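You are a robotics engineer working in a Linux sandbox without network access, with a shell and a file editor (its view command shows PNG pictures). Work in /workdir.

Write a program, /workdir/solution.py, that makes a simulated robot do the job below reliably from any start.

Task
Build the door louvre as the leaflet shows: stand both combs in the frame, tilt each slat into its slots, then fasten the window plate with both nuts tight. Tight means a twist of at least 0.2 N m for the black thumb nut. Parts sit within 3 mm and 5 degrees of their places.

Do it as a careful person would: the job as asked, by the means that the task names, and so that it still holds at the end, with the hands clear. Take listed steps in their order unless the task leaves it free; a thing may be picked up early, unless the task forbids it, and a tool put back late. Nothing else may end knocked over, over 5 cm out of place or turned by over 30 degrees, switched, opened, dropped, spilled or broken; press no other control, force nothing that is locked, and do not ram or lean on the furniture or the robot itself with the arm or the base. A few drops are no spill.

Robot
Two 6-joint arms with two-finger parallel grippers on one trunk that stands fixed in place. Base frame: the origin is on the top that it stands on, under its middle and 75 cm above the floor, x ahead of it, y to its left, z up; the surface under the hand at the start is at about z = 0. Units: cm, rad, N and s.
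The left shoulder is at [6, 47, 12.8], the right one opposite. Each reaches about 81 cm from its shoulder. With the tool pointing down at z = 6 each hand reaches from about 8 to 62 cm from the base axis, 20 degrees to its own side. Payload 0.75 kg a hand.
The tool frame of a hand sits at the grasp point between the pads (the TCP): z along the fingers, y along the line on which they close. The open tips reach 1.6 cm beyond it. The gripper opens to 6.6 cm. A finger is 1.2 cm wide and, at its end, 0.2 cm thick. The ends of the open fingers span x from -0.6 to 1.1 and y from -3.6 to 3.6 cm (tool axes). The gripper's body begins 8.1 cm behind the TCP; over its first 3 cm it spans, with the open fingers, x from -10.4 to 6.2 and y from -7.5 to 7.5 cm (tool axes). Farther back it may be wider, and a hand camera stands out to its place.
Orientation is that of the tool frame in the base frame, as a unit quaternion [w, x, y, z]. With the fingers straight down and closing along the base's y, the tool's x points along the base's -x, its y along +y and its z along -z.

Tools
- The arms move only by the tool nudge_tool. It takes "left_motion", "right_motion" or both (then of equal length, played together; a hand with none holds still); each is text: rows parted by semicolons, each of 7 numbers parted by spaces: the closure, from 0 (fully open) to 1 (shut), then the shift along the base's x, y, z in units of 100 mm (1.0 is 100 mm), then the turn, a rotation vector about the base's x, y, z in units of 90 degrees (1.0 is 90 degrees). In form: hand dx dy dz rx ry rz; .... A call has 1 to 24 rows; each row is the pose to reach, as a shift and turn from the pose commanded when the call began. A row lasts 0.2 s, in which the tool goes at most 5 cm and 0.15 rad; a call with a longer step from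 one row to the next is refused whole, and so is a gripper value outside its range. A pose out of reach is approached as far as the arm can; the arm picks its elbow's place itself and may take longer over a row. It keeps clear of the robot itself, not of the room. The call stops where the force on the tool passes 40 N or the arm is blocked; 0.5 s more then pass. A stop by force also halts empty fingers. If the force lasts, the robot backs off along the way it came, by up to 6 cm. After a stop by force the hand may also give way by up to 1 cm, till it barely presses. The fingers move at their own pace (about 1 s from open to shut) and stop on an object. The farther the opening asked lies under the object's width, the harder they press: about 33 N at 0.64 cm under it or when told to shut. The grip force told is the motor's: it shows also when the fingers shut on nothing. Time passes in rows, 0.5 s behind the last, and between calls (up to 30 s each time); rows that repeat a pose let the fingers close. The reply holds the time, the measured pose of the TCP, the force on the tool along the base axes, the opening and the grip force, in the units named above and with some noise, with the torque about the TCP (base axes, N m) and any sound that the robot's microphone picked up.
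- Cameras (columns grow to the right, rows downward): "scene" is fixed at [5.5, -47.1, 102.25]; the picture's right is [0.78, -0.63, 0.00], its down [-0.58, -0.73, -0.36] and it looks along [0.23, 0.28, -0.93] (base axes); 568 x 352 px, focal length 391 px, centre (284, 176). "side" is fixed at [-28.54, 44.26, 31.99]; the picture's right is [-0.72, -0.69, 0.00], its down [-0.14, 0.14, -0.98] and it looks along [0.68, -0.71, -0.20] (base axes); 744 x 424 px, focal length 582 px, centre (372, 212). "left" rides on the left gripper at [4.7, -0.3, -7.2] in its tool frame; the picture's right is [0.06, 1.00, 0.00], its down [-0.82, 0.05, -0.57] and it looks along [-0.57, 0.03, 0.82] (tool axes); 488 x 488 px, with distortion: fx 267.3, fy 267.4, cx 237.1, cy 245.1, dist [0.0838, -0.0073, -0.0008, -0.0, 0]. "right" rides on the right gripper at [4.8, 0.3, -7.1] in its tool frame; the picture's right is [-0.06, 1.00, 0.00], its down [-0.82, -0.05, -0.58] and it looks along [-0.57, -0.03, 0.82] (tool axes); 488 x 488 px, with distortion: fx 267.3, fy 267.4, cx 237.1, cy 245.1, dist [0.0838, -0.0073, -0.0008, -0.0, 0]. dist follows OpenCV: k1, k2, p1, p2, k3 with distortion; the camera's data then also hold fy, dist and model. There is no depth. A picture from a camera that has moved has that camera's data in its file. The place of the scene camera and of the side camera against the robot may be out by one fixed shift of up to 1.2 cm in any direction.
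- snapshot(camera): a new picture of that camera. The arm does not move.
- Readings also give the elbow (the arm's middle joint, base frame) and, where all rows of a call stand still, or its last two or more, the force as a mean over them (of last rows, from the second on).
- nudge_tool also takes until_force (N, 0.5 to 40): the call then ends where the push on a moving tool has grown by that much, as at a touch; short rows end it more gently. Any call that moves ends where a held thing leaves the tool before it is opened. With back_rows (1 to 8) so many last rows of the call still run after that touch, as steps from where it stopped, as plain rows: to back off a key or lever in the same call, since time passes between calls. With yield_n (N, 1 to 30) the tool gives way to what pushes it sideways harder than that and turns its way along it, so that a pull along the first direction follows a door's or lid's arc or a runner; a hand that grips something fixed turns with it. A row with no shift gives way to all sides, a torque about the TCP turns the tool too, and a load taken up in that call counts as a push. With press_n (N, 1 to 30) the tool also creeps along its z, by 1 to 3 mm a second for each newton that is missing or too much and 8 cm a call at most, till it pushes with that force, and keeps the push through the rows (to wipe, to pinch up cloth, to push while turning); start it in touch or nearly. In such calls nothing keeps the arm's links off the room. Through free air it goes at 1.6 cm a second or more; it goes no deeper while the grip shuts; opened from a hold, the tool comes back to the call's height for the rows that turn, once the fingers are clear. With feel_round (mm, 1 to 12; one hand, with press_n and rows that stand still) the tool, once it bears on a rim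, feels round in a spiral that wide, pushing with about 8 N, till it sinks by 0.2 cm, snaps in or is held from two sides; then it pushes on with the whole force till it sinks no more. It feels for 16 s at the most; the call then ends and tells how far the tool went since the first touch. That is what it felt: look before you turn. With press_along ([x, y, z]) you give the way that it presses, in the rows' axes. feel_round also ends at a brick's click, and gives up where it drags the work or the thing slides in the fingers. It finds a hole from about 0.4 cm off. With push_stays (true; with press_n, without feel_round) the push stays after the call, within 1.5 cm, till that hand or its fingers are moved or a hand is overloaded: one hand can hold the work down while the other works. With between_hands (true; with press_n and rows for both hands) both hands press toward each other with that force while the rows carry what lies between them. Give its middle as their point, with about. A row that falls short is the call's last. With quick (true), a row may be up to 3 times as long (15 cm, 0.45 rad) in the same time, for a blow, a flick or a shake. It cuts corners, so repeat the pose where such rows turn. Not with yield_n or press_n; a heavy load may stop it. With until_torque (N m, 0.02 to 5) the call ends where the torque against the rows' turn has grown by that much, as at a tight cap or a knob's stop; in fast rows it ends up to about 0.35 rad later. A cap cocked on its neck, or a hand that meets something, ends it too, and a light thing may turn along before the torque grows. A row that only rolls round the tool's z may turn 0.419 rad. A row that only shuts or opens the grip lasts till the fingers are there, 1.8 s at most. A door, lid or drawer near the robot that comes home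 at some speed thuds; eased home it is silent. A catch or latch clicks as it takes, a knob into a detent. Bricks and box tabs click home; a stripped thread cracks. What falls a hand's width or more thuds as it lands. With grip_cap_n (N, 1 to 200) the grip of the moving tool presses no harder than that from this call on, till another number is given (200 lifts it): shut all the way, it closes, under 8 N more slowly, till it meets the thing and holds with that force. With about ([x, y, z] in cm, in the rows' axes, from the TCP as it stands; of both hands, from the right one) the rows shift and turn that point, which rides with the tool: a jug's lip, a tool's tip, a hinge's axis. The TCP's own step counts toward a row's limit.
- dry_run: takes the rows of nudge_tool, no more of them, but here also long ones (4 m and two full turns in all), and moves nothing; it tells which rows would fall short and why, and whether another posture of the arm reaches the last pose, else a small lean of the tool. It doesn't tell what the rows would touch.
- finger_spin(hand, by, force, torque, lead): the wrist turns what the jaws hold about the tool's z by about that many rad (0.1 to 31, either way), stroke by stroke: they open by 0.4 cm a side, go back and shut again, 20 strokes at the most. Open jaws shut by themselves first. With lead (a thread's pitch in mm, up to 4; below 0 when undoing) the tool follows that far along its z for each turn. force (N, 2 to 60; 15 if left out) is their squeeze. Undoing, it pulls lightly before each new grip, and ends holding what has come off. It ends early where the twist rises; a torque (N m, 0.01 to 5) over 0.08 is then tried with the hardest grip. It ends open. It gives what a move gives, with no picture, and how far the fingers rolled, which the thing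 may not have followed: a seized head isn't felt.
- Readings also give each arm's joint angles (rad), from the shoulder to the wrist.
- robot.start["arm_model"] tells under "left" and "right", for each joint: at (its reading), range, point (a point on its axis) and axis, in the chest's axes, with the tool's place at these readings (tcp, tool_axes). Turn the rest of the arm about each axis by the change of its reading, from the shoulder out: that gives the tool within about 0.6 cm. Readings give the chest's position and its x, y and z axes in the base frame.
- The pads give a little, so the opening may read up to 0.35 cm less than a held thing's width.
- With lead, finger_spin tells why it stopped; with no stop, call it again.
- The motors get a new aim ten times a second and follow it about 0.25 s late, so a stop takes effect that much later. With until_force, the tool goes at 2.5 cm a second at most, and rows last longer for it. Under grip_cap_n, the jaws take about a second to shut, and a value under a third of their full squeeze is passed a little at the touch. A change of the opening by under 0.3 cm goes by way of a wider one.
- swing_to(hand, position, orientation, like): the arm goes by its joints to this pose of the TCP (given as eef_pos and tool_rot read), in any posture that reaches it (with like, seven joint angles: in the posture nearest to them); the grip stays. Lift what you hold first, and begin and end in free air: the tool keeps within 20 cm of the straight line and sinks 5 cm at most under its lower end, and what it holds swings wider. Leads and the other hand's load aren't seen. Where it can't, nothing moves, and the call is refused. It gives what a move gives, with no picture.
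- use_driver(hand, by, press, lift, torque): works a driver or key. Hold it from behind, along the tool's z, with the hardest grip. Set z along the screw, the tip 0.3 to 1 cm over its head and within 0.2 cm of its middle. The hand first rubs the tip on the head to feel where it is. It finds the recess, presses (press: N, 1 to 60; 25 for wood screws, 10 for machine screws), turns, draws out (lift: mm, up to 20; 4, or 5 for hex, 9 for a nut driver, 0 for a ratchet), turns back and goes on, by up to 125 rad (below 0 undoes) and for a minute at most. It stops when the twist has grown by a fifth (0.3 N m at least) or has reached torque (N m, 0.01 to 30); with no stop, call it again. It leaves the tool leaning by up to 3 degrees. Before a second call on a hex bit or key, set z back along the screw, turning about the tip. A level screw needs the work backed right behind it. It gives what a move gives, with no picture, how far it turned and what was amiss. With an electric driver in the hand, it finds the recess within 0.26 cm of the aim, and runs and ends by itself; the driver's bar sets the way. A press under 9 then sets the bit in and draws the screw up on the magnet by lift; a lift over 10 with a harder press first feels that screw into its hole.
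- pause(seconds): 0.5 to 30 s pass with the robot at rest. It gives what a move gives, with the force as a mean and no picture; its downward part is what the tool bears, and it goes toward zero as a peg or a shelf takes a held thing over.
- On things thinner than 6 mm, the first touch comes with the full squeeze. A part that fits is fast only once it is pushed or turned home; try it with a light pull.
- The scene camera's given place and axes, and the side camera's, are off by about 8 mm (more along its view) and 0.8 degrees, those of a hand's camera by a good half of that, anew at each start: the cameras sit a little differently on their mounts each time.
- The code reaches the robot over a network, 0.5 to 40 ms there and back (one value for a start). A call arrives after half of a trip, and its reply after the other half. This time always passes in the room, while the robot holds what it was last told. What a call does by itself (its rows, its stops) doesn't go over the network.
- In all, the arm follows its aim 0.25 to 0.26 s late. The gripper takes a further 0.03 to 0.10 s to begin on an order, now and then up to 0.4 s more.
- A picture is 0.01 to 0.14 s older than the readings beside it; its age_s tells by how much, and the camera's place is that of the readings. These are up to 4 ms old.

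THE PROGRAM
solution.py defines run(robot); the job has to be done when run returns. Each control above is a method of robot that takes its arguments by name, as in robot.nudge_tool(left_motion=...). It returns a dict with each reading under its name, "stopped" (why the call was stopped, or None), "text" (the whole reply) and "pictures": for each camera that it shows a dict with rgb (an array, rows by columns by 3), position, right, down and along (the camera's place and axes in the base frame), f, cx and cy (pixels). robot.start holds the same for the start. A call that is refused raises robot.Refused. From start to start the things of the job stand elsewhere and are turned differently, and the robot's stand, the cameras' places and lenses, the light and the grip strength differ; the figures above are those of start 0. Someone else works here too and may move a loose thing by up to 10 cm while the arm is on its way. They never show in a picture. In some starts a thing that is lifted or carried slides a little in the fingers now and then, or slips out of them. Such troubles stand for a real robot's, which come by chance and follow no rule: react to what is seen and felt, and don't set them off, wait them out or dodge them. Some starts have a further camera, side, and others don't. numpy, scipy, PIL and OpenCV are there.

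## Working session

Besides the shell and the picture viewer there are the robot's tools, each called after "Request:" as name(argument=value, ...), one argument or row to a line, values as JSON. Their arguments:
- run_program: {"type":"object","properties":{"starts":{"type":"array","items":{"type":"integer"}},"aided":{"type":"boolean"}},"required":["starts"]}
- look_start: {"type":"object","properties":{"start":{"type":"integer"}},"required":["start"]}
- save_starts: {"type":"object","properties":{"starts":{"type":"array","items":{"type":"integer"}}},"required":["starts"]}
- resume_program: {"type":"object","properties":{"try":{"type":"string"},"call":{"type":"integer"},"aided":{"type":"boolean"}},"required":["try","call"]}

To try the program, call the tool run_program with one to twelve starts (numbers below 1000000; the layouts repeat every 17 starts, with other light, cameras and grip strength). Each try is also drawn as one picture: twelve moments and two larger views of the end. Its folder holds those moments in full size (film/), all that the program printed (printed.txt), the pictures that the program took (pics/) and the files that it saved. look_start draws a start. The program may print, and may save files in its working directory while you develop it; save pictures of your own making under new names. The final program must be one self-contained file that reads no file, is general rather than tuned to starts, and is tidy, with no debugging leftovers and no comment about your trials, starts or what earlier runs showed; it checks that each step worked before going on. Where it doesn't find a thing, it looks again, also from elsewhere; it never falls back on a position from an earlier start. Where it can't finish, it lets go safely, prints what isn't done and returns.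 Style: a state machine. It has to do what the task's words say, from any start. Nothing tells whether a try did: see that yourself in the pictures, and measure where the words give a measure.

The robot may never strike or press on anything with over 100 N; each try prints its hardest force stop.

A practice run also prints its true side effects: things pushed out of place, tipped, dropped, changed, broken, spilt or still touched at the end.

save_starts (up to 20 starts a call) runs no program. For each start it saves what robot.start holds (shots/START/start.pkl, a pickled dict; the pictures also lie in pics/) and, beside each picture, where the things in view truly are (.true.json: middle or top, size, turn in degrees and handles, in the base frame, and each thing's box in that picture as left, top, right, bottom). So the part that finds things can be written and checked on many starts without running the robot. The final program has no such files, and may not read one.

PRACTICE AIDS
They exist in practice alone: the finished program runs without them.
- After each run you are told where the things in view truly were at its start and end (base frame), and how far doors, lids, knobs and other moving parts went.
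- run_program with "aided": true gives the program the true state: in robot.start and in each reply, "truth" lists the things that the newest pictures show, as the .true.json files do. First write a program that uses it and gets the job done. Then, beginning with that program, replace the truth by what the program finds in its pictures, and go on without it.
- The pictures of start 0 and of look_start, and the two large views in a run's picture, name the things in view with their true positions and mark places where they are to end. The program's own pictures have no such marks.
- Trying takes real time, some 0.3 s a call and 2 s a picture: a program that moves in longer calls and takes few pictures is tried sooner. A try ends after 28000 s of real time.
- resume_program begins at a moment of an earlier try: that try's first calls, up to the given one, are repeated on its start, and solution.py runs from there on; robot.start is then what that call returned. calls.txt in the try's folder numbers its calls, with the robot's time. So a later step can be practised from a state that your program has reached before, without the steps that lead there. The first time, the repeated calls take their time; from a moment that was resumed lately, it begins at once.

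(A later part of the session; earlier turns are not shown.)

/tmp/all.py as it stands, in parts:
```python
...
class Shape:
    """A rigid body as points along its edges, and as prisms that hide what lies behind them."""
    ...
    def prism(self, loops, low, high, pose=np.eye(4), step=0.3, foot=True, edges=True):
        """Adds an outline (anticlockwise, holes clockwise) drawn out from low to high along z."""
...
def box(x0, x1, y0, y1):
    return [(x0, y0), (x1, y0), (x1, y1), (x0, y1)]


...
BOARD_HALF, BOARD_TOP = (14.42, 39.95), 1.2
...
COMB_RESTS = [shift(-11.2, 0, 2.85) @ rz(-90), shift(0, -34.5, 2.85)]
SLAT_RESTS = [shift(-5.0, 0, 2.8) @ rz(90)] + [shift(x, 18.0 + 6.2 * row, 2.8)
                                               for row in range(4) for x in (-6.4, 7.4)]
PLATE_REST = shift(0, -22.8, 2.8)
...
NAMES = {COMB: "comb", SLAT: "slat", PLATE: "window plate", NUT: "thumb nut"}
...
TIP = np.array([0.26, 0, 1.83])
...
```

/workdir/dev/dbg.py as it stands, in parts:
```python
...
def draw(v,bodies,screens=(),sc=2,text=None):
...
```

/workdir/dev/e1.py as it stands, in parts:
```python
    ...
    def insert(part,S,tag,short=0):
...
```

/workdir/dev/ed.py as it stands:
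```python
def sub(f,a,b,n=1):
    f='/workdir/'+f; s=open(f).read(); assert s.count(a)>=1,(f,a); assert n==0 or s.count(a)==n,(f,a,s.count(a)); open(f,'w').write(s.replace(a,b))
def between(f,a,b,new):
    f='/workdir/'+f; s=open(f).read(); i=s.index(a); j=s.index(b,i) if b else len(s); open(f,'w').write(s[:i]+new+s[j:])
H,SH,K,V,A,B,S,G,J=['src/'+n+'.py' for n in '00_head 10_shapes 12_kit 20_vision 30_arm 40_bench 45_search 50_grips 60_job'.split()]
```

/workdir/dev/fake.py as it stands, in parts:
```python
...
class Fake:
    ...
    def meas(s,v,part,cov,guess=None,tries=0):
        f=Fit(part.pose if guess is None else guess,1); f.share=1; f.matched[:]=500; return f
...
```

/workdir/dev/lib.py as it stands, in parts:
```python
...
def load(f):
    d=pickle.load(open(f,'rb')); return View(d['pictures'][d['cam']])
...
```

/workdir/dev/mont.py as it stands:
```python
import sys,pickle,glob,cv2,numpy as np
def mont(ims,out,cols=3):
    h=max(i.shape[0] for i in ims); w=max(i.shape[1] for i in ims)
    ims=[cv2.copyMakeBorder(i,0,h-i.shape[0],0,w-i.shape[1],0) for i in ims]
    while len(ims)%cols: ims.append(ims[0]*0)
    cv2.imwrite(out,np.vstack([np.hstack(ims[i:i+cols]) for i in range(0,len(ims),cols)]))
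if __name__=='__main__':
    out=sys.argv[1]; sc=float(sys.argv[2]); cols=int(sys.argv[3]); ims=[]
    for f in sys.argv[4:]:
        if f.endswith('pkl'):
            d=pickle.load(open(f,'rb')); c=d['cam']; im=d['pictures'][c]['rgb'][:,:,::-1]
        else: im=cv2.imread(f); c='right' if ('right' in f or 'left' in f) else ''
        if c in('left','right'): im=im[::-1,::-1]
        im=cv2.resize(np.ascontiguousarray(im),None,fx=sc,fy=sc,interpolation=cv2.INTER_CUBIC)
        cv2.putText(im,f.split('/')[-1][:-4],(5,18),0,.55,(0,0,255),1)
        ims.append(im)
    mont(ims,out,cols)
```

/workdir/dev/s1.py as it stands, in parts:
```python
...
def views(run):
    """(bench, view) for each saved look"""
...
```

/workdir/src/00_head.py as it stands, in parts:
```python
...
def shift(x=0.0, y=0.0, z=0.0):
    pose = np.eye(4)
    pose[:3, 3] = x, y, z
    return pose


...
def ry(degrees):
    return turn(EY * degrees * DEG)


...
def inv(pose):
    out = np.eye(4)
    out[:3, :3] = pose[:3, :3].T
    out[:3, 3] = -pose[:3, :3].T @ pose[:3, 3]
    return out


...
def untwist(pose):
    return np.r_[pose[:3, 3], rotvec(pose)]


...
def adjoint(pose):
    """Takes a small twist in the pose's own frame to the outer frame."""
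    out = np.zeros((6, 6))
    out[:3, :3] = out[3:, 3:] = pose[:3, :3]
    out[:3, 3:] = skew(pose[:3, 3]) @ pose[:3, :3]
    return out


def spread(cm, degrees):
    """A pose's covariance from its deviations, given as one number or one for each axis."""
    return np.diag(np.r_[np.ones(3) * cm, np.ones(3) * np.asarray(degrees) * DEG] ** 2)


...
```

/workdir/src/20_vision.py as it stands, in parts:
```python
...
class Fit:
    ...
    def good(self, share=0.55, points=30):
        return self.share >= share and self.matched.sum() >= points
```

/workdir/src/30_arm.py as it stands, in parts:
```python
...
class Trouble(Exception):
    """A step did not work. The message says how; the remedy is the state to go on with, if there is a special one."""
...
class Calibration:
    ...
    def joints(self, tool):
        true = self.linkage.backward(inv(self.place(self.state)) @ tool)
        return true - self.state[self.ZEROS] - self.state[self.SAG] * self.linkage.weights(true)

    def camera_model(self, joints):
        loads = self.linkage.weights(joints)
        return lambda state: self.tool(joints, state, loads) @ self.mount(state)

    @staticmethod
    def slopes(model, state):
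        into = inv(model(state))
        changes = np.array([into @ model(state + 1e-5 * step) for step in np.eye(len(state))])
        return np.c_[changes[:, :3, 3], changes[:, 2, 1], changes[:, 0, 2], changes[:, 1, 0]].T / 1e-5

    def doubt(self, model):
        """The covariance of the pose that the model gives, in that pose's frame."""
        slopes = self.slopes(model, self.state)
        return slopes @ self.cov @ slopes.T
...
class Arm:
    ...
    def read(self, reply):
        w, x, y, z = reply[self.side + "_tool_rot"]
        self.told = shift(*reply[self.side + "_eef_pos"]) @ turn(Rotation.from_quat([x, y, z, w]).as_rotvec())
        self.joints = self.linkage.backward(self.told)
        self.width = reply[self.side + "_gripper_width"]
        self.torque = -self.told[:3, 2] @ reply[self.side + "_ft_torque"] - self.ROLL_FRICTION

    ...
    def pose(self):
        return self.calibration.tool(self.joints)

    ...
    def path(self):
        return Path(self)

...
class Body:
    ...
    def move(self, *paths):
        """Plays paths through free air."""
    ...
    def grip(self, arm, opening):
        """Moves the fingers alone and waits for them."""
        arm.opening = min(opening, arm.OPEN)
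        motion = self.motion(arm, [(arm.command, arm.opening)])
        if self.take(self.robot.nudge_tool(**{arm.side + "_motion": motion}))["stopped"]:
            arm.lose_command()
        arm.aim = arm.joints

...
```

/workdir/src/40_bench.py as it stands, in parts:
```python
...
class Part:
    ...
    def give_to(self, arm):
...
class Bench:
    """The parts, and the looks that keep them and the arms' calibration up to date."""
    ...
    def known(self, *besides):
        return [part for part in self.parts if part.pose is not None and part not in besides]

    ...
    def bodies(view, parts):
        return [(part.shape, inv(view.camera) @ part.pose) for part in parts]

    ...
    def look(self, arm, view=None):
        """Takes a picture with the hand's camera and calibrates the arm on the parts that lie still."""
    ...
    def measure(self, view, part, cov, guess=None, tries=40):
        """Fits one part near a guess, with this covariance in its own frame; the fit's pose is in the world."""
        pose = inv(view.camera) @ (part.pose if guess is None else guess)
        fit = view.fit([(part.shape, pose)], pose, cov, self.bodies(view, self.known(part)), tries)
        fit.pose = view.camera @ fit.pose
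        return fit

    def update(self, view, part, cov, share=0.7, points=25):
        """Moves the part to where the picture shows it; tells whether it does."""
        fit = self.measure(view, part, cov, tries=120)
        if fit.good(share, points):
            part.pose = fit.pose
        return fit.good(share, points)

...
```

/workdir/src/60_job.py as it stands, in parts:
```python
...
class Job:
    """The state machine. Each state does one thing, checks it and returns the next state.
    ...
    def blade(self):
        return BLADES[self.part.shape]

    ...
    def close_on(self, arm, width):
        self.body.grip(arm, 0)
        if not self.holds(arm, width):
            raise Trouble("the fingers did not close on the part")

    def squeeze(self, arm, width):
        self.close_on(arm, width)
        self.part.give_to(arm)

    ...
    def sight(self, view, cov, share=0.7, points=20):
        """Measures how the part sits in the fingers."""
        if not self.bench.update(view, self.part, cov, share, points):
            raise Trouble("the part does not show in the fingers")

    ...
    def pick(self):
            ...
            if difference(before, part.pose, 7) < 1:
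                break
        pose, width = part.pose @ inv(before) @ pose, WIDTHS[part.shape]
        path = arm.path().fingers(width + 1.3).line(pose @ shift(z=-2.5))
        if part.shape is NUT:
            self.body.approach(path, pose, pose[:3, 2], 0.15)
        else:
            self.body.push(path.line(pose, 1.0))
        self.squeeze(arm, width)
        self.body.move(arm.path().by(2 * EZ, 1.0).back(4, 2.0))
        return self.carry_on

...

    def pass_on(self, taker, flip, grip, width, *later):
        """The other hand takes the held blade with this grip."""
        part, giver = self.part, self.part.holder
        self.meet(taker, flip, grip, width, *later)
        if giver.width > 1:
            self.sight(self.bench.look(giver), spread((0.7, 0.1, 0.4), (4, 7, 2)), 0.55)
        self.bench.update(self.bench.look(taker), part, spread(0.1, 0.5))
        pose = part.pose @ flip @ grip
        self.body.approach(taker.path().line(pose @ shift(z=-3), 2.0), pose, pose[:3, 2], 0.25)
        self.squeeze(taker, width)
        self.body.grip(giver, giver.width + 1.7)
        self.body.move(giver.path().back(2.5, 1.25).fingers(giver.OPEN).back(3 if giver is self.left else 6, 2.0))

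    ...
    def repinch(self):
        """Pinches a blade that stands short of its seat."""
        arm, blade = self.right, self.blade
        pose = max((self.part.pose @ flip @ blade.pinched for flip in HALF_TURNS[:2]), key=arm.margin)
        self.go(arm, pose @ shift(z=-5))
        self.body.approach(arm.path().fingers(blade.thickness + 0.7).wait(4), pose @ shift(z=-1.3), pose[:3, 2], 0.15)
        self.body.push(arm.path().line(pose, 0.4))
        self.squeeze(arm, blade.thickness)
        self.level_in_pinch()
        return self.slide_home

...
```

View /workdir/v/a.png

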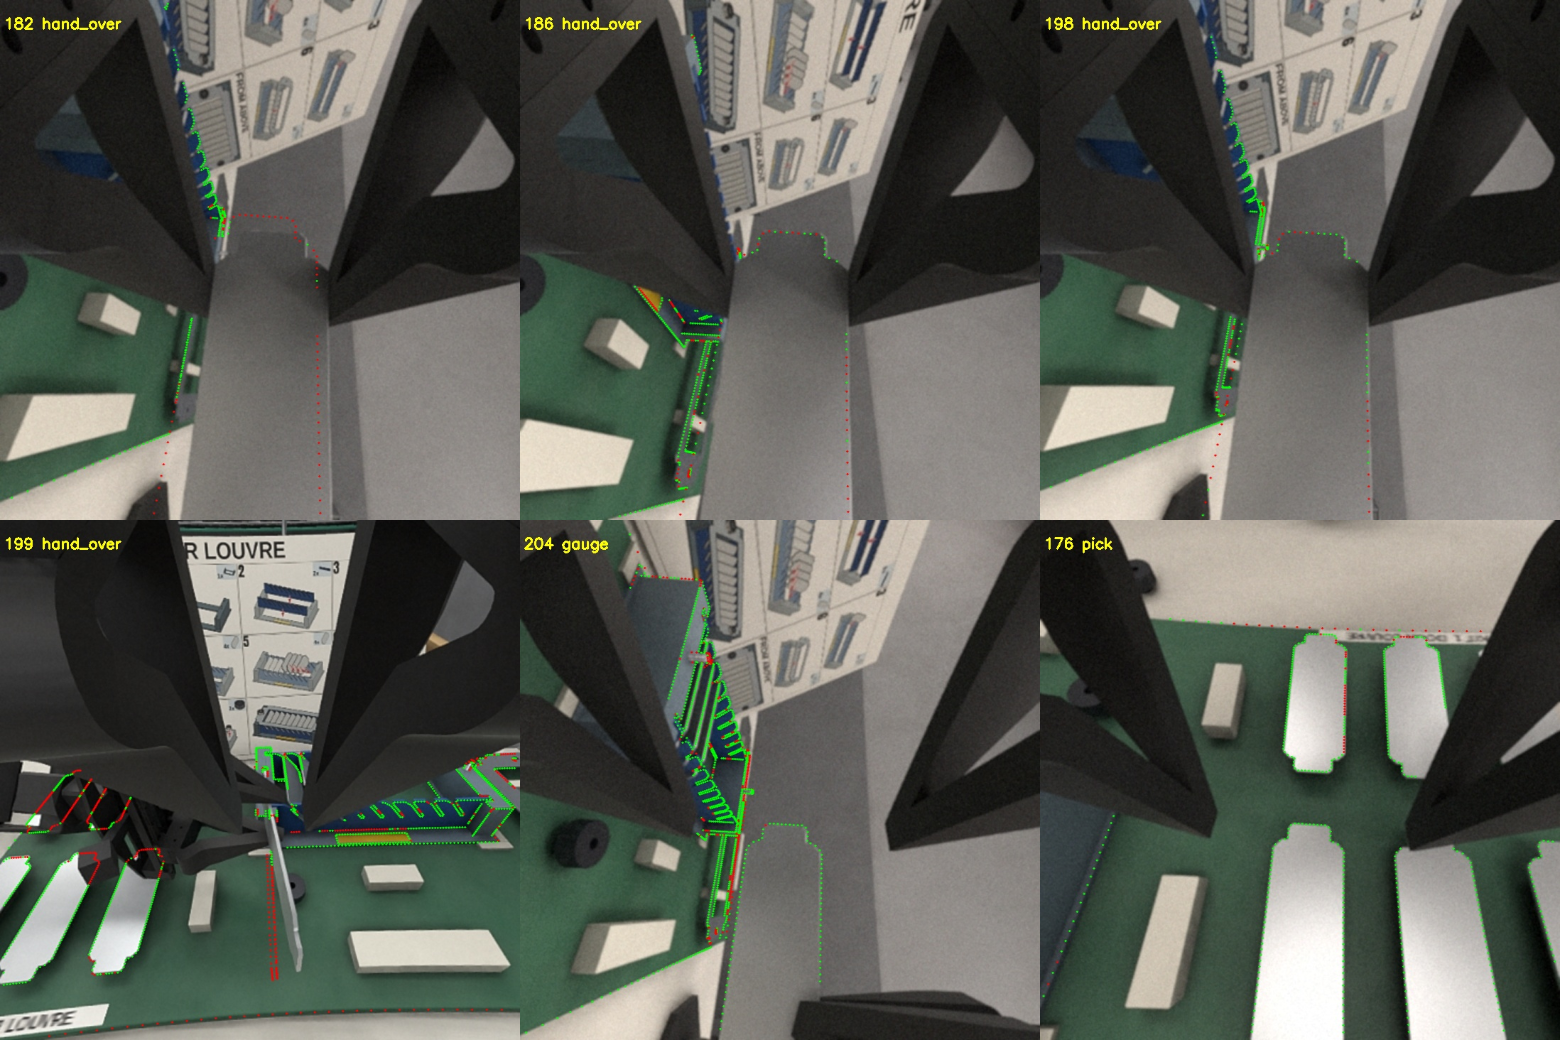

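```bash
cd /workdir/dev; cat > q4.py <<'EOF'
import re,glob,numpy as np,collections,sys
np.set_printoptions(precision=2,suppress=True,linewidth=160)
R=collections.defaultdict(list)
for run in sorted(glob.glob('/workdir/runs/02[01]_*')):
    st=None;k=0;left=0
    for l in open(run+'/printed.txt'):
        m=re.match(r'== (\w+) call (\d+).*left (\d+)',l)
        if m: st,call,left=m[1],int(m[2]),int(m[3]);k=0;continue
        m=re.match(r' +meas +(\S+) (\d+) \[(.*)\]',l)
        if m and st in('hand_over','relay','gauge','slot','lay','thread','stand'):
            v=np.array(m[3].split(),float); kind='comb' if left>12 else 'slat' if left>3 else ''
            R[st,kind,k].append((run[-11:],call,float(m[1]),v)); k+=1
for key,L in sorted(R.items()):
    V=np.array([x[3] for x in L]); S=np.array([x[2] for x in L]); med=np.median(V,0); sd=1.5*np.median(abs(V-med),0)+np.repeat([.02,.1],3)
    print(key,len(L),'share min %.2f p10 %.2f'%(S.min(),np.percentile(S,10)),'med',med,'sd',sd)
    for x in L:
        if (abs(x[3]-med)>4*sd).any() or x[2]<.62: print('      ',x[0],x[1],x[2],x[3])
EOF
python3 q4.py
```

```text
('gauge', 'comb', 0) 36 share min 0.93 p10 0.97 med [ 0.   -0.01  0.17 -0.31  0.22 -0.03] sd [0.05 0.05 0.07 0.27 0.37 0.2 ]
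       020_start22 46 0.99 [ 0.06 -0.15  0.22 -0.25  0.46  1.07]
('gauge', 'slat', 0) 147 share min 0.74 p10 0.86 med [0.01 0.   0.04 0.03 0.03 0.01] sd [0.07 0.05 0.1  0.27 0.43 0.24]
       020_start22 193 1.0 [-0.02  0.05  0.05  0.2   0.31 -1.17]
       020_start30 150 0.99 [-0.27  0.01 -0.04  0.06 -0.3  -0.97]
       021_start54 203 0.99 [ 0.01  0.15 -0.16  0.55 -0.42  1.21]
       021_start67 170 0.9 [-0.24  0.1   0.05  0.07 -0.03 -0.96]
('hand_over', 'comb', 0) 32 share min 0.88 p10 0.92 med [ 0.01 -0.01  0.06 -1.42  0.82  0.01] sd [0.07 0.1  0.05 0.45 0.29 0.26]
('hand_over', 'comb', 1) 32 share min 0.76 p10 0.91 med [ 0.    0.   -0.12  0.14 -0.21  0.  ] sd [0.02 0.02 0.07 0.39 0.22 0.12]
('hand_over', 'slat', 0) 151 share min 0.22 p10 0.81 med [ 0.01  0.01  0.04 -0.12  0.07 -0.04] sd [0.14 0.08 0.08 0.8  0.79 0.58]
       020_start30 142 0.84 [ 0.3  -0.03  0.07 -1.73  3.28  0.91]
       021_start54 179 0.22 [-0.3  -0.08  0.29 -0.76 -0.26 -0.06]
       021_start54 184 0.48 [ 0.19  0.12  0.29  2.42 -2.54 -1.72]
       021_start54 188 0.43 [ 0.29  0.15  0.24  0.34 -0.25 -1.05]
       021_start54 192 0.47 [ 0.21  0.15  0.26  0.95 -2.12 -1.49]
       021_start54 196 0.58 [ 0.21  0.15  0.24  2.74 -1.83 -1.4 ]
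       021_start57 157 0.92 [ 0.11 -0.13  0.1  -0.16  0.26  2.4 ]
       021_start60 146 0.76 [ 0.05  0.02 -0.2   0.55  5.38 -0.14]
       021_start60 169 0.97 [ 0.17 -0.19 -0.12  0.4   4.18 -0.28]
       021_start67 162 0.6 [ 0.37  0.12  0.13  0.22  4.59 -0.17]
('hand_over', 'slat', 1) 147 share min 0.16 p10 0.74 med [ 0.    0.    0.    0.01 -0.1   0.  ] sd [0.02 0.02 0.07 0.47 0.65 0.1 ]
       020_start24 181 0.47 [-0.   -0.    0.01  0.06  0.03 -0.  ]
       020_start24 274 0.51 [-0.   -0.   -0.02 -0.03  0.04  0.  ]
       020_start30 142 0.5 [-0.02  0.    0.05  0.07 -0.21  0.01]
       021_start52 177 0.45 [-0.01 -0.    0.09  0.05 -0.14  0.  ]
       021_start54 196 0.16 [-0.   -0.   -0.13  0.02 -0.01 -0.  ]
       021_start55 186 0.5 [ 0.   -0.   -0.02 -0.06 -0.1   0.  ]
       021_start61 180 0.56 [-0.   -0.    0.02 -0.02 -0.44 -0.01]
       021_start66 255 0.51 [ 0.   -0.   -0.04 -0.09 -0.09 -0.  ]
       021_start67 162 0.55 [-0.01  0.    0.06  0.13 -0.28 -0.  ]
('lay', '', 0) 17 share min 0.91 p10 0.93 med [ 0.02 -0.05 -0.01 -0.04 -0.12 -0.15] sd [0.17 0.1  0.08 0.3  0.35 0.3 ]
('lay', '', 1) 17 share min 0.87 p10 0.90 med [-0.01  0.    0.    0.04 -0.01  0.  ] sd [0.02 0.04 0.04 0.25 0.27 0.13]
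('relay', 'comb', 0) 32 share min 0.82 p10 0.88 med [-0.01 -0.11 -0.06  1.04 -0.08  0.05] sd [0.05 0.12 0.07 0.45 0.29 0.28]
       021_start54 62 0.91 [ 0.01  0.   -0.51  0.88 -0.33 -0.63]
       021_start55 49 0.94 [-0.03  0.11 -0.55  1.39 -0.09 -0.11]
('relay', 'comb', 1) 32 share min 0.88 p10 0.94 med [ 0.02  0.03  0.14 -0.06 -0.39 -0.04] sd [0.05 0.05 0.05 0.15 0.24 0.22]
('relay', 'slat', 0) 38 share min 0.66 p10 0.76 med [-0.01  0.01 -0.05  0.1  -0.25  0.03] sd [0.07 0.1  0.07 0.65 0.41 0.28]
       020_start25 81 0.91 [-0.06  0.14 -0.03  0.48 -0.16 -1.31]
       021_start52 111 0.84 [ 0.01  0.11 -0.09  0.34 -2.1  -0.08]
       021_start54 94 0.84 [-0.03 -0.18  0.03  0.74  0.39 -1.11]
('relay', 'slat', 1) 35 share min 0.52 p10 0.76 med [-0.04  0.04  0.01  0.   -0.02  0.05] sd [0.11 0.08 0.07 0.13 0.16 0.21]
       021_start57 126 0.52 [ 0.11 -0.08  0.03  0.02  0.08 -0.  ]
('slot', 'slat', 0) 144 share min 0.57 p10 0.76 med [ 0.    0.    0.    0.   -0.07  0.  ] sd [0.02 0.02 0.04 0.15 0.3  0.1 ]
       021_start57 112 0.57 [ 0.    0.    0.   -0.01 -0.06 -0.  ]
       021_start62 100 0.58 [ 0.    0.   -0.01 -0.02 -0.04 -0.  ]
('stand', 'comb', 0) 36 share min 0.85 p10 0.89 med [ 0.1   0.02 -0.04  0.15  0.14  0.13] sd [0.06 0.08 0.04 0.16 0.24 0.28]
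       020_start25 33 0.9 [-0.03 -0.37 -0.03  0.1  -0.22  0.49]
       020_start25 64 0.88 [-0.05 -0.32 -0.02  0.04 -0.27  0.28]
       021_start57 47 0.91 [ 0.04 -0.6  -0.03  0.09  0.19 -0.12]
('stand', 'comb', 1) 36 share min 0.62 p10 0.76 med [ 0.    0.   -0.01 -0.01 -0.04  0.  ] sd [0.02 0.02 0.03 0.18 0.24 0.1 ]
('stand', 'comb', 2) 36 share min 0.77 p10 0.84 med [ 0.    0.02 -0.04  0.06  0.18  0.  ] sd [0.05 0.1  0.05 0.17 0.3  0.29]
       020_start22 35 0.86 [ 0.02  0.01 -0.02 -0.08  0.59  6.92]
       020_start24 69 0.96 [-0.08 -0.02 -0.07  0.02  0.33 -4.6 ]
       021_start51 33 0.93 [-0.03  0.11 -0.04  0.09 -0.06 -4.6 ]
       021_start61 33 0.83 [ 0.04  0.07 -0.07  0.13  0.52  1.26]
('thread', '', 0) 32 share min 0.50 p10 0.64 med [ 0.01  0.   -0.04 -0.03  0.42  0.  ] sd [0.05 0.04 0.11 0.53 0.93 0.1 ]
       020_start22 417 0.71 [-0.02 -0.    0.07  0.18 -3.87  0.  ]
       021_start52 399 0.86 [-0.05  0.01  0.13 -0.33  4.61  0.  ]
       021_start60 401 0.5 [ 0.01  0.   -0.1   0.02  1.3  -0.  ]
```

```bash
cd /workdir/dev; cat lib.py | head -30; nproc; cat > q5.py <<'EOF'
from s1 import *
import re
np.set_printoptions(precision=2,suppress=True,linewidth=160)
D=np.array([1,1,1,57.3,57.3,57.3])
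def sliding(part):
    into = adjoint(inv(part.grip) @ shift(*TIP))
    return into @ spread((0.5, 0.1, 0.4), (3, 8, 2)) @ into.T
def pairs(run):
    V=dict(views(run)); out=[]
    for k in V:
        n=int(k[1:4])
        if k[-1]=='l' and 'v%03dr'%(n+1) in V and n>14: out.append((n,V[k],V['v%03dr'%(n+1)]))
    return out
if __name__=='__main__':
    V=dict(views('021_start54'))
    for n in (182,186,190,194,198):
        b,v=V['v%03dl'%n](); p=b.body.left.load
        f=b.measure(v,p,sliding(p),tries=120); print(n,'%.2f %d'%(f.share,f.matched.sum()),untwist(inv(p.pose)@f.pose)*D)
        f=b.measure(v,p,sliding(p),tries=500); print(n,'%.2f %d'%(f.share,f.matched.sum()),untwist(inv(p.pose)@f.pose)*D)
    g=p.grip; b2,v2=V['v199r'](); p2=b2.body.left.load; p2.grip=g
    f=b2.measure(v2,p2,sliding(p2),tries=120); print('taker %.2f %d'%(f.share,f.matched.sum()),untwist(inv(p2.pose)@f.pose)*D,np.sqrt(np.diag(f.cov))*D)
    f2=b2.measure(v,p2,f.cov+spread(.15,1),f.pose,tries=120); print('giver %.2f %d'%(f2.share,f2.matched.sum()),untwist(inv(p2.pose)@f2.pose)*D)
EOF
python3 q5.py
```

```text
import glob,pickle,time,sys,os
open('/tmp/all.py','w').write(''.join(open(_f).read() for _f in sorted(glob.glob('/workdir/src/*.py')))); exec(compile(open('/tmp/all.py').read(),'/tmp/all.py','exec'))
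np.set_printoptions(linewidth=200,suppress=True,precision=2)
from mont import mont
def load(f):
    d=pickle.load(open(f,'rb')); return View(d['pictures'][d['cam']])
def draw(v,bodies,screens=(),sc=2,flip=True,text=None,im=None):
    if im is None:
        im=cv2.resize(np.clip(v.rgb[:,:,::-1],0,255).astype(np.uint8),None,fx=sc,fy=sc,interpolation=cv2.INTER_CUBIC)
        cs,_=cv2.findContours(cv2.resize(v.blocked,None,fx=sc,fy=sc,interpolation=cv2.INTER_NEAREST),cv2.RETR_LIST,cv2.CHAIN_APPROX_NONE)
        cv2.drawContours(im,cs,-1,(200,0,200),1)
    rows=v.outline(bodies,screens) if bodies else []
    if len(rows):
        px,n,_=v.linearise(rows,np.eye(4)); off=v.edge_offsets(px,n,2)
        for p,o,r in zip(px,off,rows):
            c=(0,255,0) if abs(o)<.5+r[6] else (0,0,255)
            cv2.circle(im,tuple(np.round(((p+.5)*sc-.5)*8).astype(int)),8,c,-1,cv2.LINE_AA,3)
    if flip: im=np.ascontiguousarray(im[::-1,::-1])
    if text: cv2.putText(im,text,(5,18),0,.55,(0,255,255),1)
    return im
2
182 0.78 50 [ 0.07  0.32 -0.33 -2.49  2.14  1.16]
182 0.78 50 [ 0.07  0.32 -0.33 -2.49  2.14  1.16]
186 0.46 28 [ 0.38  0.22  0.13 -0.91  3.34  1.53]
186 0.43 26 [ 0.39  0.22  0.13 -0.88  3.46  1.56]
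190 0.63 40 [ 0.07  0.33 -0.34 -3.04  1.51  0.99]
190 0.63 40 [ 0.07  0.33 -0.33 -3.    1.45  1.02]
194 0.74 48 [ 0.07  0.33 -0.32 -3.13  1.47  1.07]
194 0.74 48 [ 0.06  0.33 -0.32 -3.27  1.45  1.05]
198 0.70 45 [ 0.1   0.33 -0.34 -2.64  2.38  1.23]
198 0.70 45 [ 0.1   0.33 -0.34 -2.64  2.38  1.23]
taker 0.98 115 [-0.1   0.   -0.34  0.73  5.54  0.21] [0.1  0.13 0.02 0.42 0.33 1.75]
giver 0.81 50 [ 0.23  0.33 -0.29  0.98  4.94  0.62]
```

```bash
cd /workdir/dev; cat > /tmp/e.py <<'EOF'
from ed import *
between(J,'    def squeeze(self','    @staticmethod\n    def holds','''    def squeeze(self, arm, width, pose):
        """Takes the part with the tool at about this pose; the closing fingers draw it to their middle."""
        aside = (inv(pose) @ self.part.pose)[1, 3]
        self.close_on(arm, width)
        self.part.give_to(arm)
        self.part.grip[1, 3] = aside

''')
sub(J,'self.squeeze(arm, width)\n','self.squeeze(arm, width, pose)\n')
sub(J,'self.squeeze(taker, width)\n','self.squeeze(taker, width, pose)\n')
sub(J,'self.squeeze(arm, blade.thickness)\n','self.squeeze(arm, blade.thickness, pose)\n')
sub(J,'''        if giver.width > 1:
            self.sight(self.bench.look(giver), spread((0.7, 0.1, 0.4), (4, 7, 2)), 0.55)
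        self.bench.update(self.bench.look(taker), part, spread(0.1, 0.5))
''','''        self.sight_twice(self.bench.look(giver), self.bench.look(taker))
''')
sub(J,'''    def pass_on(self''','''    def sight_twice(self, own, other):
        """Measures the held blade in its own hand's picture and in the other hand's, starting with either."""
        part, bench, slack = self.part, self.bench, spread(0.12, 0.6)
        into = adjoint(inv(part.grip) @ shift(*TIP))
        sliding = into @ spread((0.5, 0.1, 0.4), (3, 7, 2)) @ into.T
        outcomes = []
        for first, second in ((own, other), (other, own)):
            lead = bench.measure(first, part, sliding, tries=120)
            follow = bench.measure(second, part, lead.cov + slack, lead.pose, 120)
            outcomes.append((lead, follow) if first is own else (follow, lead))
        mine, theirs = max(outcomes, key=lambda fits: fits[0].share + fits[1].share + 0.1 * (fits is outcomes[0]))
        if not (mine.good(0.55, 20) or theirs.good(0.8, 40)):
            raise Trouble("the part does not show in the fingers")
        part.pose = mine.pose if mine.good(0.55, 20) else theirs.pose
        bench.update(other, part, slack)

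    def pass_on(self''')
EOF
python3 - <<'EOF'
import sys; sys.path.insert(0,'/workdir/dev'); exec(open('/tmp/e.py').read())
EOF
cat > q6.py <<'EOF'
from s1 import *
import re
np.set_printoptions(precision=2,suppress=True,linewidth=160)
D=np.array([1,1,1,57.3,57.3,57.3]); rng=np.random.default_rng(1)
E=[];fail=0;N=0
for run in sys.argv[1:]:
    V=dict(views(run)); t=open('/workdir/runs/%s/printed.txt'%run).read()
    for m in re.finditer(r'== (hand_over|relay) call (\d+).*\n(?:.*move.*\n)+ *(\d+) +look +(\w).*\n.*meas.*\n *(\d+) +look +(\w)',t):
        b,own=V['v%03d%s'%(int(m[3]),m[4])](); giver=b.body.left if m[4]=='l' else b.body.right; g0=giver.load.grip.copy()
        b,oth=V['v%03d%s'%(int(m[5]),m[6])](); giver=b.body.left if m[4]=='l' else b.body.right; p=giver.load
        job=Job.__new__(Job); job.part=p; job.bench=b
        b.update(oth,p,spread(.1,.5)); ref=p.pose.copy()
        for k in range(3):
            p.grip=g0.copy()
            if abs(p.grip[1,3])>.15: p.grip[1,3]=0
            if k: p.grip=shift(*TIP)@shift(rng.normal()*.4,0,rng.choice([-.6,.6]))@ry(rng.normal()*7)@shift(*-TIP)@p.grip
            N+=1
            try: job.sight_twice(own,oth)
            except Trouble: fail+=1; print(run,m[1],m[3],k,'FAIL'); continue
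            e=untwist(inv(ref)@p.pose)*D; E.append(np.r_[k>0,e])
            if np.abs(e[:3]).max()>.25 or np.abs(e[3:]).max()>3: print(run,m[1],m[3],k,NAMES[p.shape],e)
E=np.array(E); print(N,fail,'sd0',E[E[:,0]==0,1:].std(0),'sd1',E[E[:,0]==1,1:].std(0))
EOF
export OMP_NUM_THREADS=1 OPENBLAS_NUM_THREADS=1; (python3 q6.py 021_start54 021_start57 021_start60 021_start67 > /tmp/o1 2>&1 &) ; sleep 3; time python3 q6.py 021_start52 021_start55 021_start61 021_start66; sleep 10; cat /tmp/o1
```

```text
021_start52 relay 84 1 slat [ 0.02 -0.04  0.41 -1.74  4.61  0.43]
021_start52 relay 84 2 FAIL
021_start52 hand_over 157 1 slat [ 0.64  0.   -0.08 -1.94  0.15  0.07]
021_start52 hand_over 180 0 slat [-0.15 -0.02 -0.02  1.52 -3.41  0.89]
021_start52 hand_over 180 1 slat [-0.29 -0.04 -0.04  1.23 -3.54 -0.36]
021_start52 hand_over 180 2 slat [-0.42 -0.01 -0.13  0.05 -6.66  0.08]
021_start55 hand_over 166 1 slat [ 0.95  0.   -0.    0.04 -0.06  0.03]
021_start55 hand_over 166 2 FAIL
021_start61 relay 97 2 slat [ 0.28 -0.05  0.44 -1.16 -1.28 -0.17]
021_start61 hand_over 160 2 slat [-1.04 -0.12 -0.02  0.66 -0.04  1.09]
021_start61 hand_over 205 1 slat [-0.28 -0.03  0.05 -0.06 -0.89  0.15]
021_start66 hand_over 166 2 slat [ 1.42  0.03  0.21  0.99 -0.17 -0.15]
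021_start66 hand_over 188 2 slat [ 0.51 -0.    0.    0.25  0.01  0.06]
021_start66 hand_over 233 1 slat [ 0.27  0.02 -0.    0.08  0.09  0.26]
180 2 sd0 [0.05 0.02 0.06 0.56 0.55 0.16] sd1 [0.22 0.03 0.08 0.61 0.91 0.15]
021_start54 relay 96 2 slat [ 0.24 -0.12  0.19 -1.99 -3.93  1.17]
021_start54 hand_over 198 0 slat [-0.15  0.21 -0.55 -1.91  7.3   1.7 ]
021_start54 hand_over 198 1 slat [-0.14  0.2  -0.56 -1.88  7.09  1.95]
021_start54 hand_over 198 2 slat [-0.13  0.18 -0.57 -1.91  6.9   2.07]
021_start57 relay 129 0 slat [-0.15 -0.13  0.47  1.28  2.    0.26]
021_start57 relay 266 1 FAIL
021_start57 hand_over 319 0 slat [-0.25 -0.03  0.39 -1.06 -0.11 -0.38]
021_start57 hand_over 319 1 slat [-0.27 -0.08  0.46 -1.94  0.53 -1.96]
021_start57 hand_over 319 2 slat [-0.14 -0.11  0.4  -1.02  0.02 -1.75]
021_start57 hand_over 342 0 slat [ 0.27  0.02 -0.04  0.4   0.66  0.74]
021_start60 hand_over 96 2 slat [-0.26 -0.17 -0.04 -1.51 -0.12  2.79]
021_start60 hand_over 149 1 slat [-0.41 -0.06 -0.02 -0.41 -0.02 -0.07]
021_start67 relay 83 0 slat [-0.36 -0.17 -0.21 -0.16 -0.88 -0.1 ]
021_start67 relay 83 1 slat [-0.27 -0.17  0.18 -0.35  1.88 -0.05]
021_start67 relay 83 2 slat [-0.27 -0.17  0.19 -0.29  1.95 -0.05]
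021_start67 hand_over 142 2 slat [ 1.37  0.02  0.03 -2.03 -0.12  0.08]
021_start67 hand_over 165 0 slat [-0.35  0.05 -0.07 -0.48 -4.41 -0.88]
021_start67 hand_over 165 1 slat [-0.36  0.05 -0.09 -0.41 -4.54 -0.85]
021_start67 hand_over 165 2 slat [-1.6   0.11 -0.14 -1.25 -4.3  -1.16]
021_start67 hand_over 210 2 slat [-0.49  0.01  0.02 -1.44 -0.06  0.02]
021_start67 hand_over 232 1 slat [ 0.33  0.04 -0.    0.12  0.03 -1.06]
183 1 sd0 [0.09 0.05 0.11 0.42 1.18 0.51] sd1 [0.23 0.05 0.1  0.6  1.21 0.6 ]
real	0m38.363s
user	0m37.561s
sys	0m0.447s
```

```bash
cd /workdir/dev; cat > q7.py <<'EOF'
from s1 import *
np.set_printoptions(precision=2,suppress=True,linewidth=160)
D=np.array([1,1,1,57.3,57.3,57.3]); ims=[]
for run,n,a,c in (('021_start57',319,'l','r'),('021_start57',129,'r','l'),('021_start67',165,'l','r'),('021_start67',83,'r','l')):
    V=dict(views(run))
    b,own=V['v%03d%s'%(n,a)](); giver=b.body.left if a=='l' else b.body.right; g0=giver.load.grip.copy()
    b,oth=V['v%03d%s'%(n+1,c)](); giver=b.body.left if a=='l' else b.body.right; p=giver.load
    job=Job.__new__(Job); job.part=p; job.bench=b; p.grip=g0.copy(); p.grip[1,3]=0; P0=p.pose
    old=Bench.measure
    def meas(s,v,*k,**o):
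        f=old(s,v,*k,**o); print(run,n,'own' if v is own else 'oth','%.2f %d'%(f.share,f.matched.sum()),untwist(inv(P0)@f.pose)*D); return f
    Bench.measure=meas; job.sight_twice(own,oth); Bench.measure=old
    for v in (own,oth): ims.append(draw(v,[(p.shape,inv(v.camera)@p.pose)],sc=.8,text=str(n)) if 0 else cv2.resize(draw(v,[(p.shape,inv(v.camera)@p.pose)],sc=2,text=str(n)),(400,400),interpolation=cv2.INTER_AREA))
mont(ims,'/workdir/v/a.png',4)
EOF
python3 q7.py
```

```text
021_start57 319 own 0.82 50 [-0.01  0.1  -0.06 -0.09 -0.2   1.84]
021_start57 319 oth 0.36 38 [-0.01  0.1   0.18  0.31 -0.33  1.85]
021_start57 319 oth 1.00 100 [-0.09  0.03  0.46 -0.71  0.26  0.13]
021_start57 319 own 0.59 35 [-0.12  0.09  0.28 -0.77  0.03  1.48]
021_start57 319 oth 1.00 100 [-0.12  0.1   0.45 -0.77  0.16  1.48]
021_start57 129 own 0.79 73 [-0.   -0.   -0.13 -0.2   0.48  0.17]
021_start57 129 oth 0.52 25 [ 0.11 -0.09 -0.1  -0.09  0.57  0.13]
021_start57 129 oth 0.94 46 [-0.1  -0.11  0.33  1.86  1.47  0.77]
021_start57 129 own 0.50 46 [ 0.03 -0.08  0.23  1.83  2.99  0.69]
021_start57 129 oth 0.94 46 [-0.11 -0.12  0.35  1.88  1.47  0.68]
021_start67 165 own 0.81 55 [ 0.01 -0.04 -0.07 -0.65  0.17 -1.04]
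021_start67 165 oth 1.00 108 [ 0.04 -0.04  0.11 -0.93  0.36 -1.05]
021_start67 165 oth 1.00 104 [ 0.04  0.    0.08 -0.03  0.32  0.05]
021_start67 165 own 0.84 57 [ 0.11 -0.01  0.08  0.    0.34 -1.25]
021_start67 165 oth 1.00 68 [ 0.01 -0.04  0.08 -0.3   0.19 -1.04]
021_start67 83 own 0.69 59 [-0.05 -0.   -0.07  0.63 -0.39  0.05]
021_start67 83 oth 0.66 38 [-0.04 -0.18 -0.15  0.69 -0.31  0.18]
021_start67 83 oth 0.96 52 [-0.39 -0.16 -0.29  1.15 -1.7  -0.16]
021_start67 83 own 0.58 50 [-0.26  0.01 -0.11  0.66 -2.46  0.04]
021_start67 83 oth 0.96 54 [-0.32 -0.17 -0.22  0.64 -2.36 -0.07]
```

View /workdir/v/a.png

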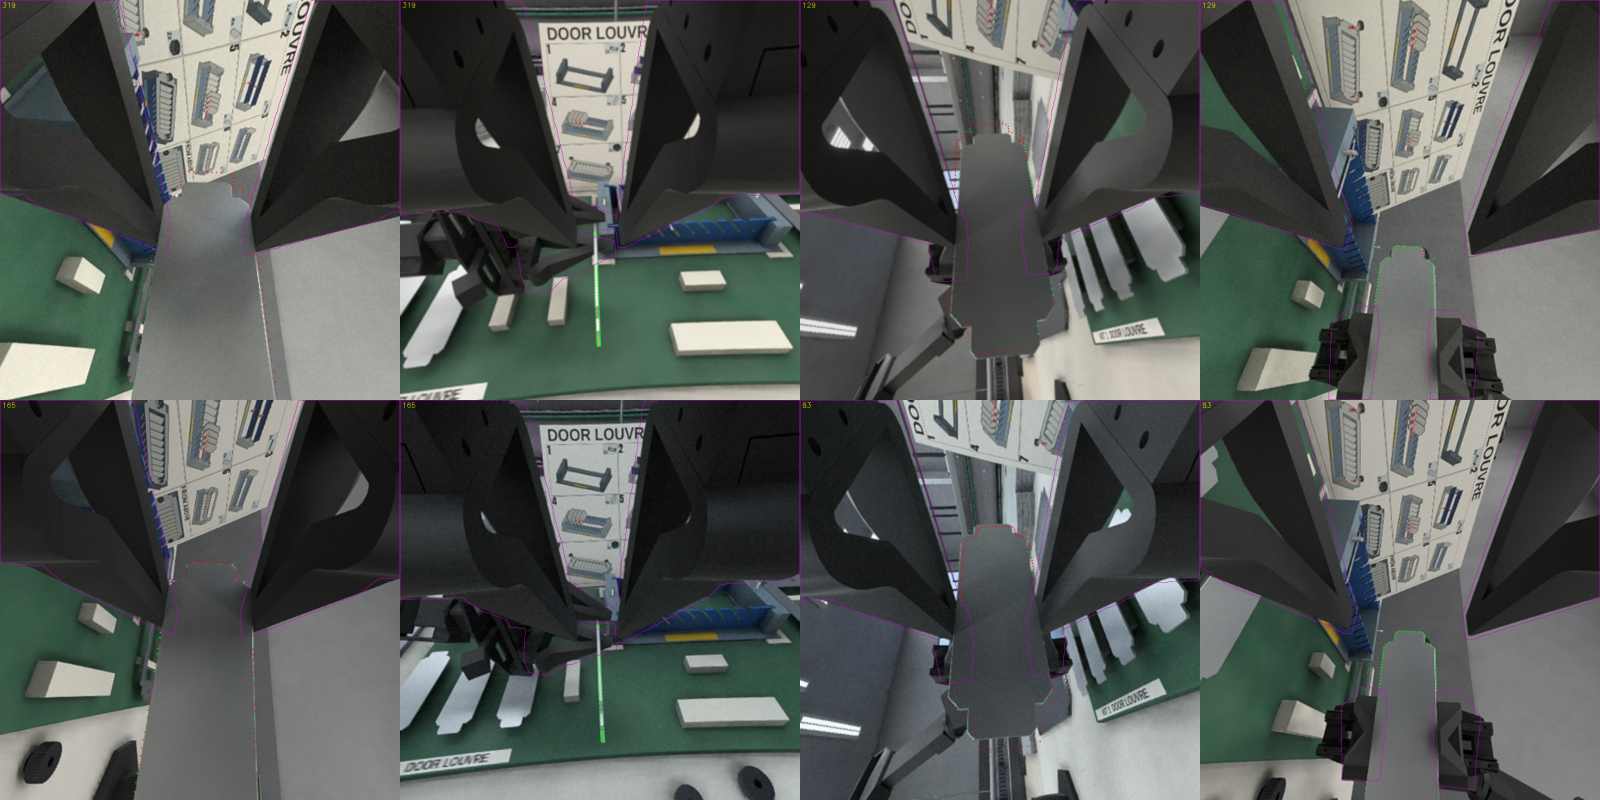

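```bash
cd /workdir/dev; cat > /tmp/e.py <<'EOF'
from ed import *
between(J,'    def sight_twice(self','    def pass_on(self','''    def sight_twice(self, own, other):
        """Measures the held blade in its own hand's picture and in the other hand's, starting with either."""
        part, outcomes = self.part, []
        into = adjoint(inv(part.grip) @ shift(*TIP))
        sliding = into @ spread((0.5, 0.12, 0.4), (3, 7, 2)) @ into.T
        for first, second in ((own, other), (other, own)):
            lead = self.bench.measure(first, part, sliding, tries=120)
            follow = self.bench.measure(second, part, lead.cov + spread((0.15, 0.12, 0.22), 0.8), lead.pose, 120)
            outcomes.append((lead, follow) if first is own else (follow, lead))
        mine, theirs = max(outcomes, key=lambda fits: fits[0].share + fits[1].share + 0.1 * (fits is outcomes[0]))
        if not (theirs.good(0.75) or mine.good(0.55, 20)):
            raise Trouble("the part does not show in the fingers")
        part.pose = theirs.pose if theirs.good(0.75) else mine.pose

''')
EOF
python3 - <<'EOF'
import sys; sys.path.insert(0,'/workdir/dev'); exec(open('/tmp/e.py').read())
EOF
sed -i 's/if np.abs(e\[:3\]).max()>.25 or/if np.abs(e[1:3]).max()>.25 or/' q6.py
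export OMP_NUM_THREADS=1 OPENBLAS_NUM_THREADS=1; (python3 q6.py 021_start54 021_start57 021_start60 021_start67 > /tmp/o1 2>&1 &) ; sleep 3; python3 q6.py 021_start52 021_start55 021_start61 021_start66; sleep 8; cat /tmp/o1
cat > q8.py <<'EOF'
from s1 import *
ims=[]
BL=Shape()
blocks = [(rest, 5.7, 1.2) for rest in COMB_RESTS] + [(rest, 3.0, 0.9) for rest in SLAT_RESTS]
for rest, x, y in blocks + [(PLATE_REST @ shift(x), 0.6, 6.0) for x in (-6.9, 6.9)]:
    BL.prism([box(-x, x, -y, y)], BOARD_TOP-rest[2,3], 2.7-rest[2,3], rest)
V=dict(views('021_start57'))
for k in ('v190r','v198r','v214r','v230r'):
    b,v=V[k](); P=inv(v.camera)@b.board.pose
    ims.append(cv2.resize(draw(v,[(BL,P)],b.bodies(v,b.parts[1:2]+b.known()[2:]),sc=2,text=k),(700,700),interpolation=cv2.INTER_AREA))
mont(ims,'/workdir/v/a.png',2)
EOF
python3 q8.py
```

```text
021_start52 relay 84 1 slat [ 0.08 -0.07  0.53 -1.62  4.55  0.61]
021_start52 relay 84 2 FAIL
021_start52 relay 114 1 slat [ 0.03 -0.02  0.3  -0.43 -4.48 -0.21]
021_start52 hand_over 180 0 slat [-0.18  0.   -0.02  1.56 -3.42 -0.46]
021_start52 hand_over 180 1 slat [-0.26 -0.03 -0.03  1.53 -3.41 -0.3 ]
021_start52 hand_over 180 2 slat [-0.31 -0.01 -0.1   2.33 -4.16  0.12]
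021_start55 hand_over 166 2 FAIL
021_start61 relay 97 2 slat [ 0.28 -0.05  0.45 -1.17 -1.3  -0.16]
021_start61 relay 128 2 slat [ 0.08  0.03  0.37  1.07 -7.49  0.55]
021_start66 relay 51 0 comb [ 0.14 -0.1   0.3  -0.62  0.59  0.34]
021_start66 relay 51 1 comb [ 0.14 -0.11  0.3  -0.74  0.57  0.34]
021_start66 relay 51 2 comb [ 0.14 -0.1   0.26  0.1   0.44  0.34]
180 2 sd0 [0.06 0.02 0.07 0.75 0.56 0.14] sd1 [0.25 0.03 0.1  0.87 1.11 0.23]
021_start54 relay 96 2 slat [ 0.31 -0.09  0.34 -2.03 -3.94  0.24]
021_start54 relay 126 1 slat [-0.05  0.01  0.2  -1.73  3.94 -0.13]
021_start54 hand_over 198 0 slat [-0.17  0.19 -0.55 -1.82  7.3   1.71]
021_start54 hand_over 198 1 slat [-0.17  0.19 -0.55 -1.82  7.22  1.94]
021_start54 hand_over 198 2 slat [-0.16  0.18 -0.56 -1.83  7.16  2.02]
021_start57 relay 266 1 slat [ 0.04  0.   -0.25  0.11 -3.95 -0.  ]
021_start57 hand_over 319 0 slat [-0.05 -0.07  0.39 -0.94 -0.14 -1.02]
021_start57 hand_over 319 1 slat [-0.28 -0.08  0.46 -1.9   0.54 -1.95]
021_start57 hand_over 319 2 slat [-0.13 -0.11  0.4  -1.01 -0.02 -1.75]
021_start67 hand_over 165 0 slat [-0.32  0.05 -0.04 -1.09 -4.2  -0.91]
021_start67 hand_over 165 1 slat [-0.35  0.05 -0.07 -0.25 -4.33 -0.85]
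021_start67 hand_over 165 2 slat [-1.6   0.11 -0.14 -1.18 -4.31 -1.14]
183 0 sd0 [0.08 0.05 0.1  0.55 1.14 0.56] sd1 [0.26 0.06 0.12 0.7  1.35 0.63]
```

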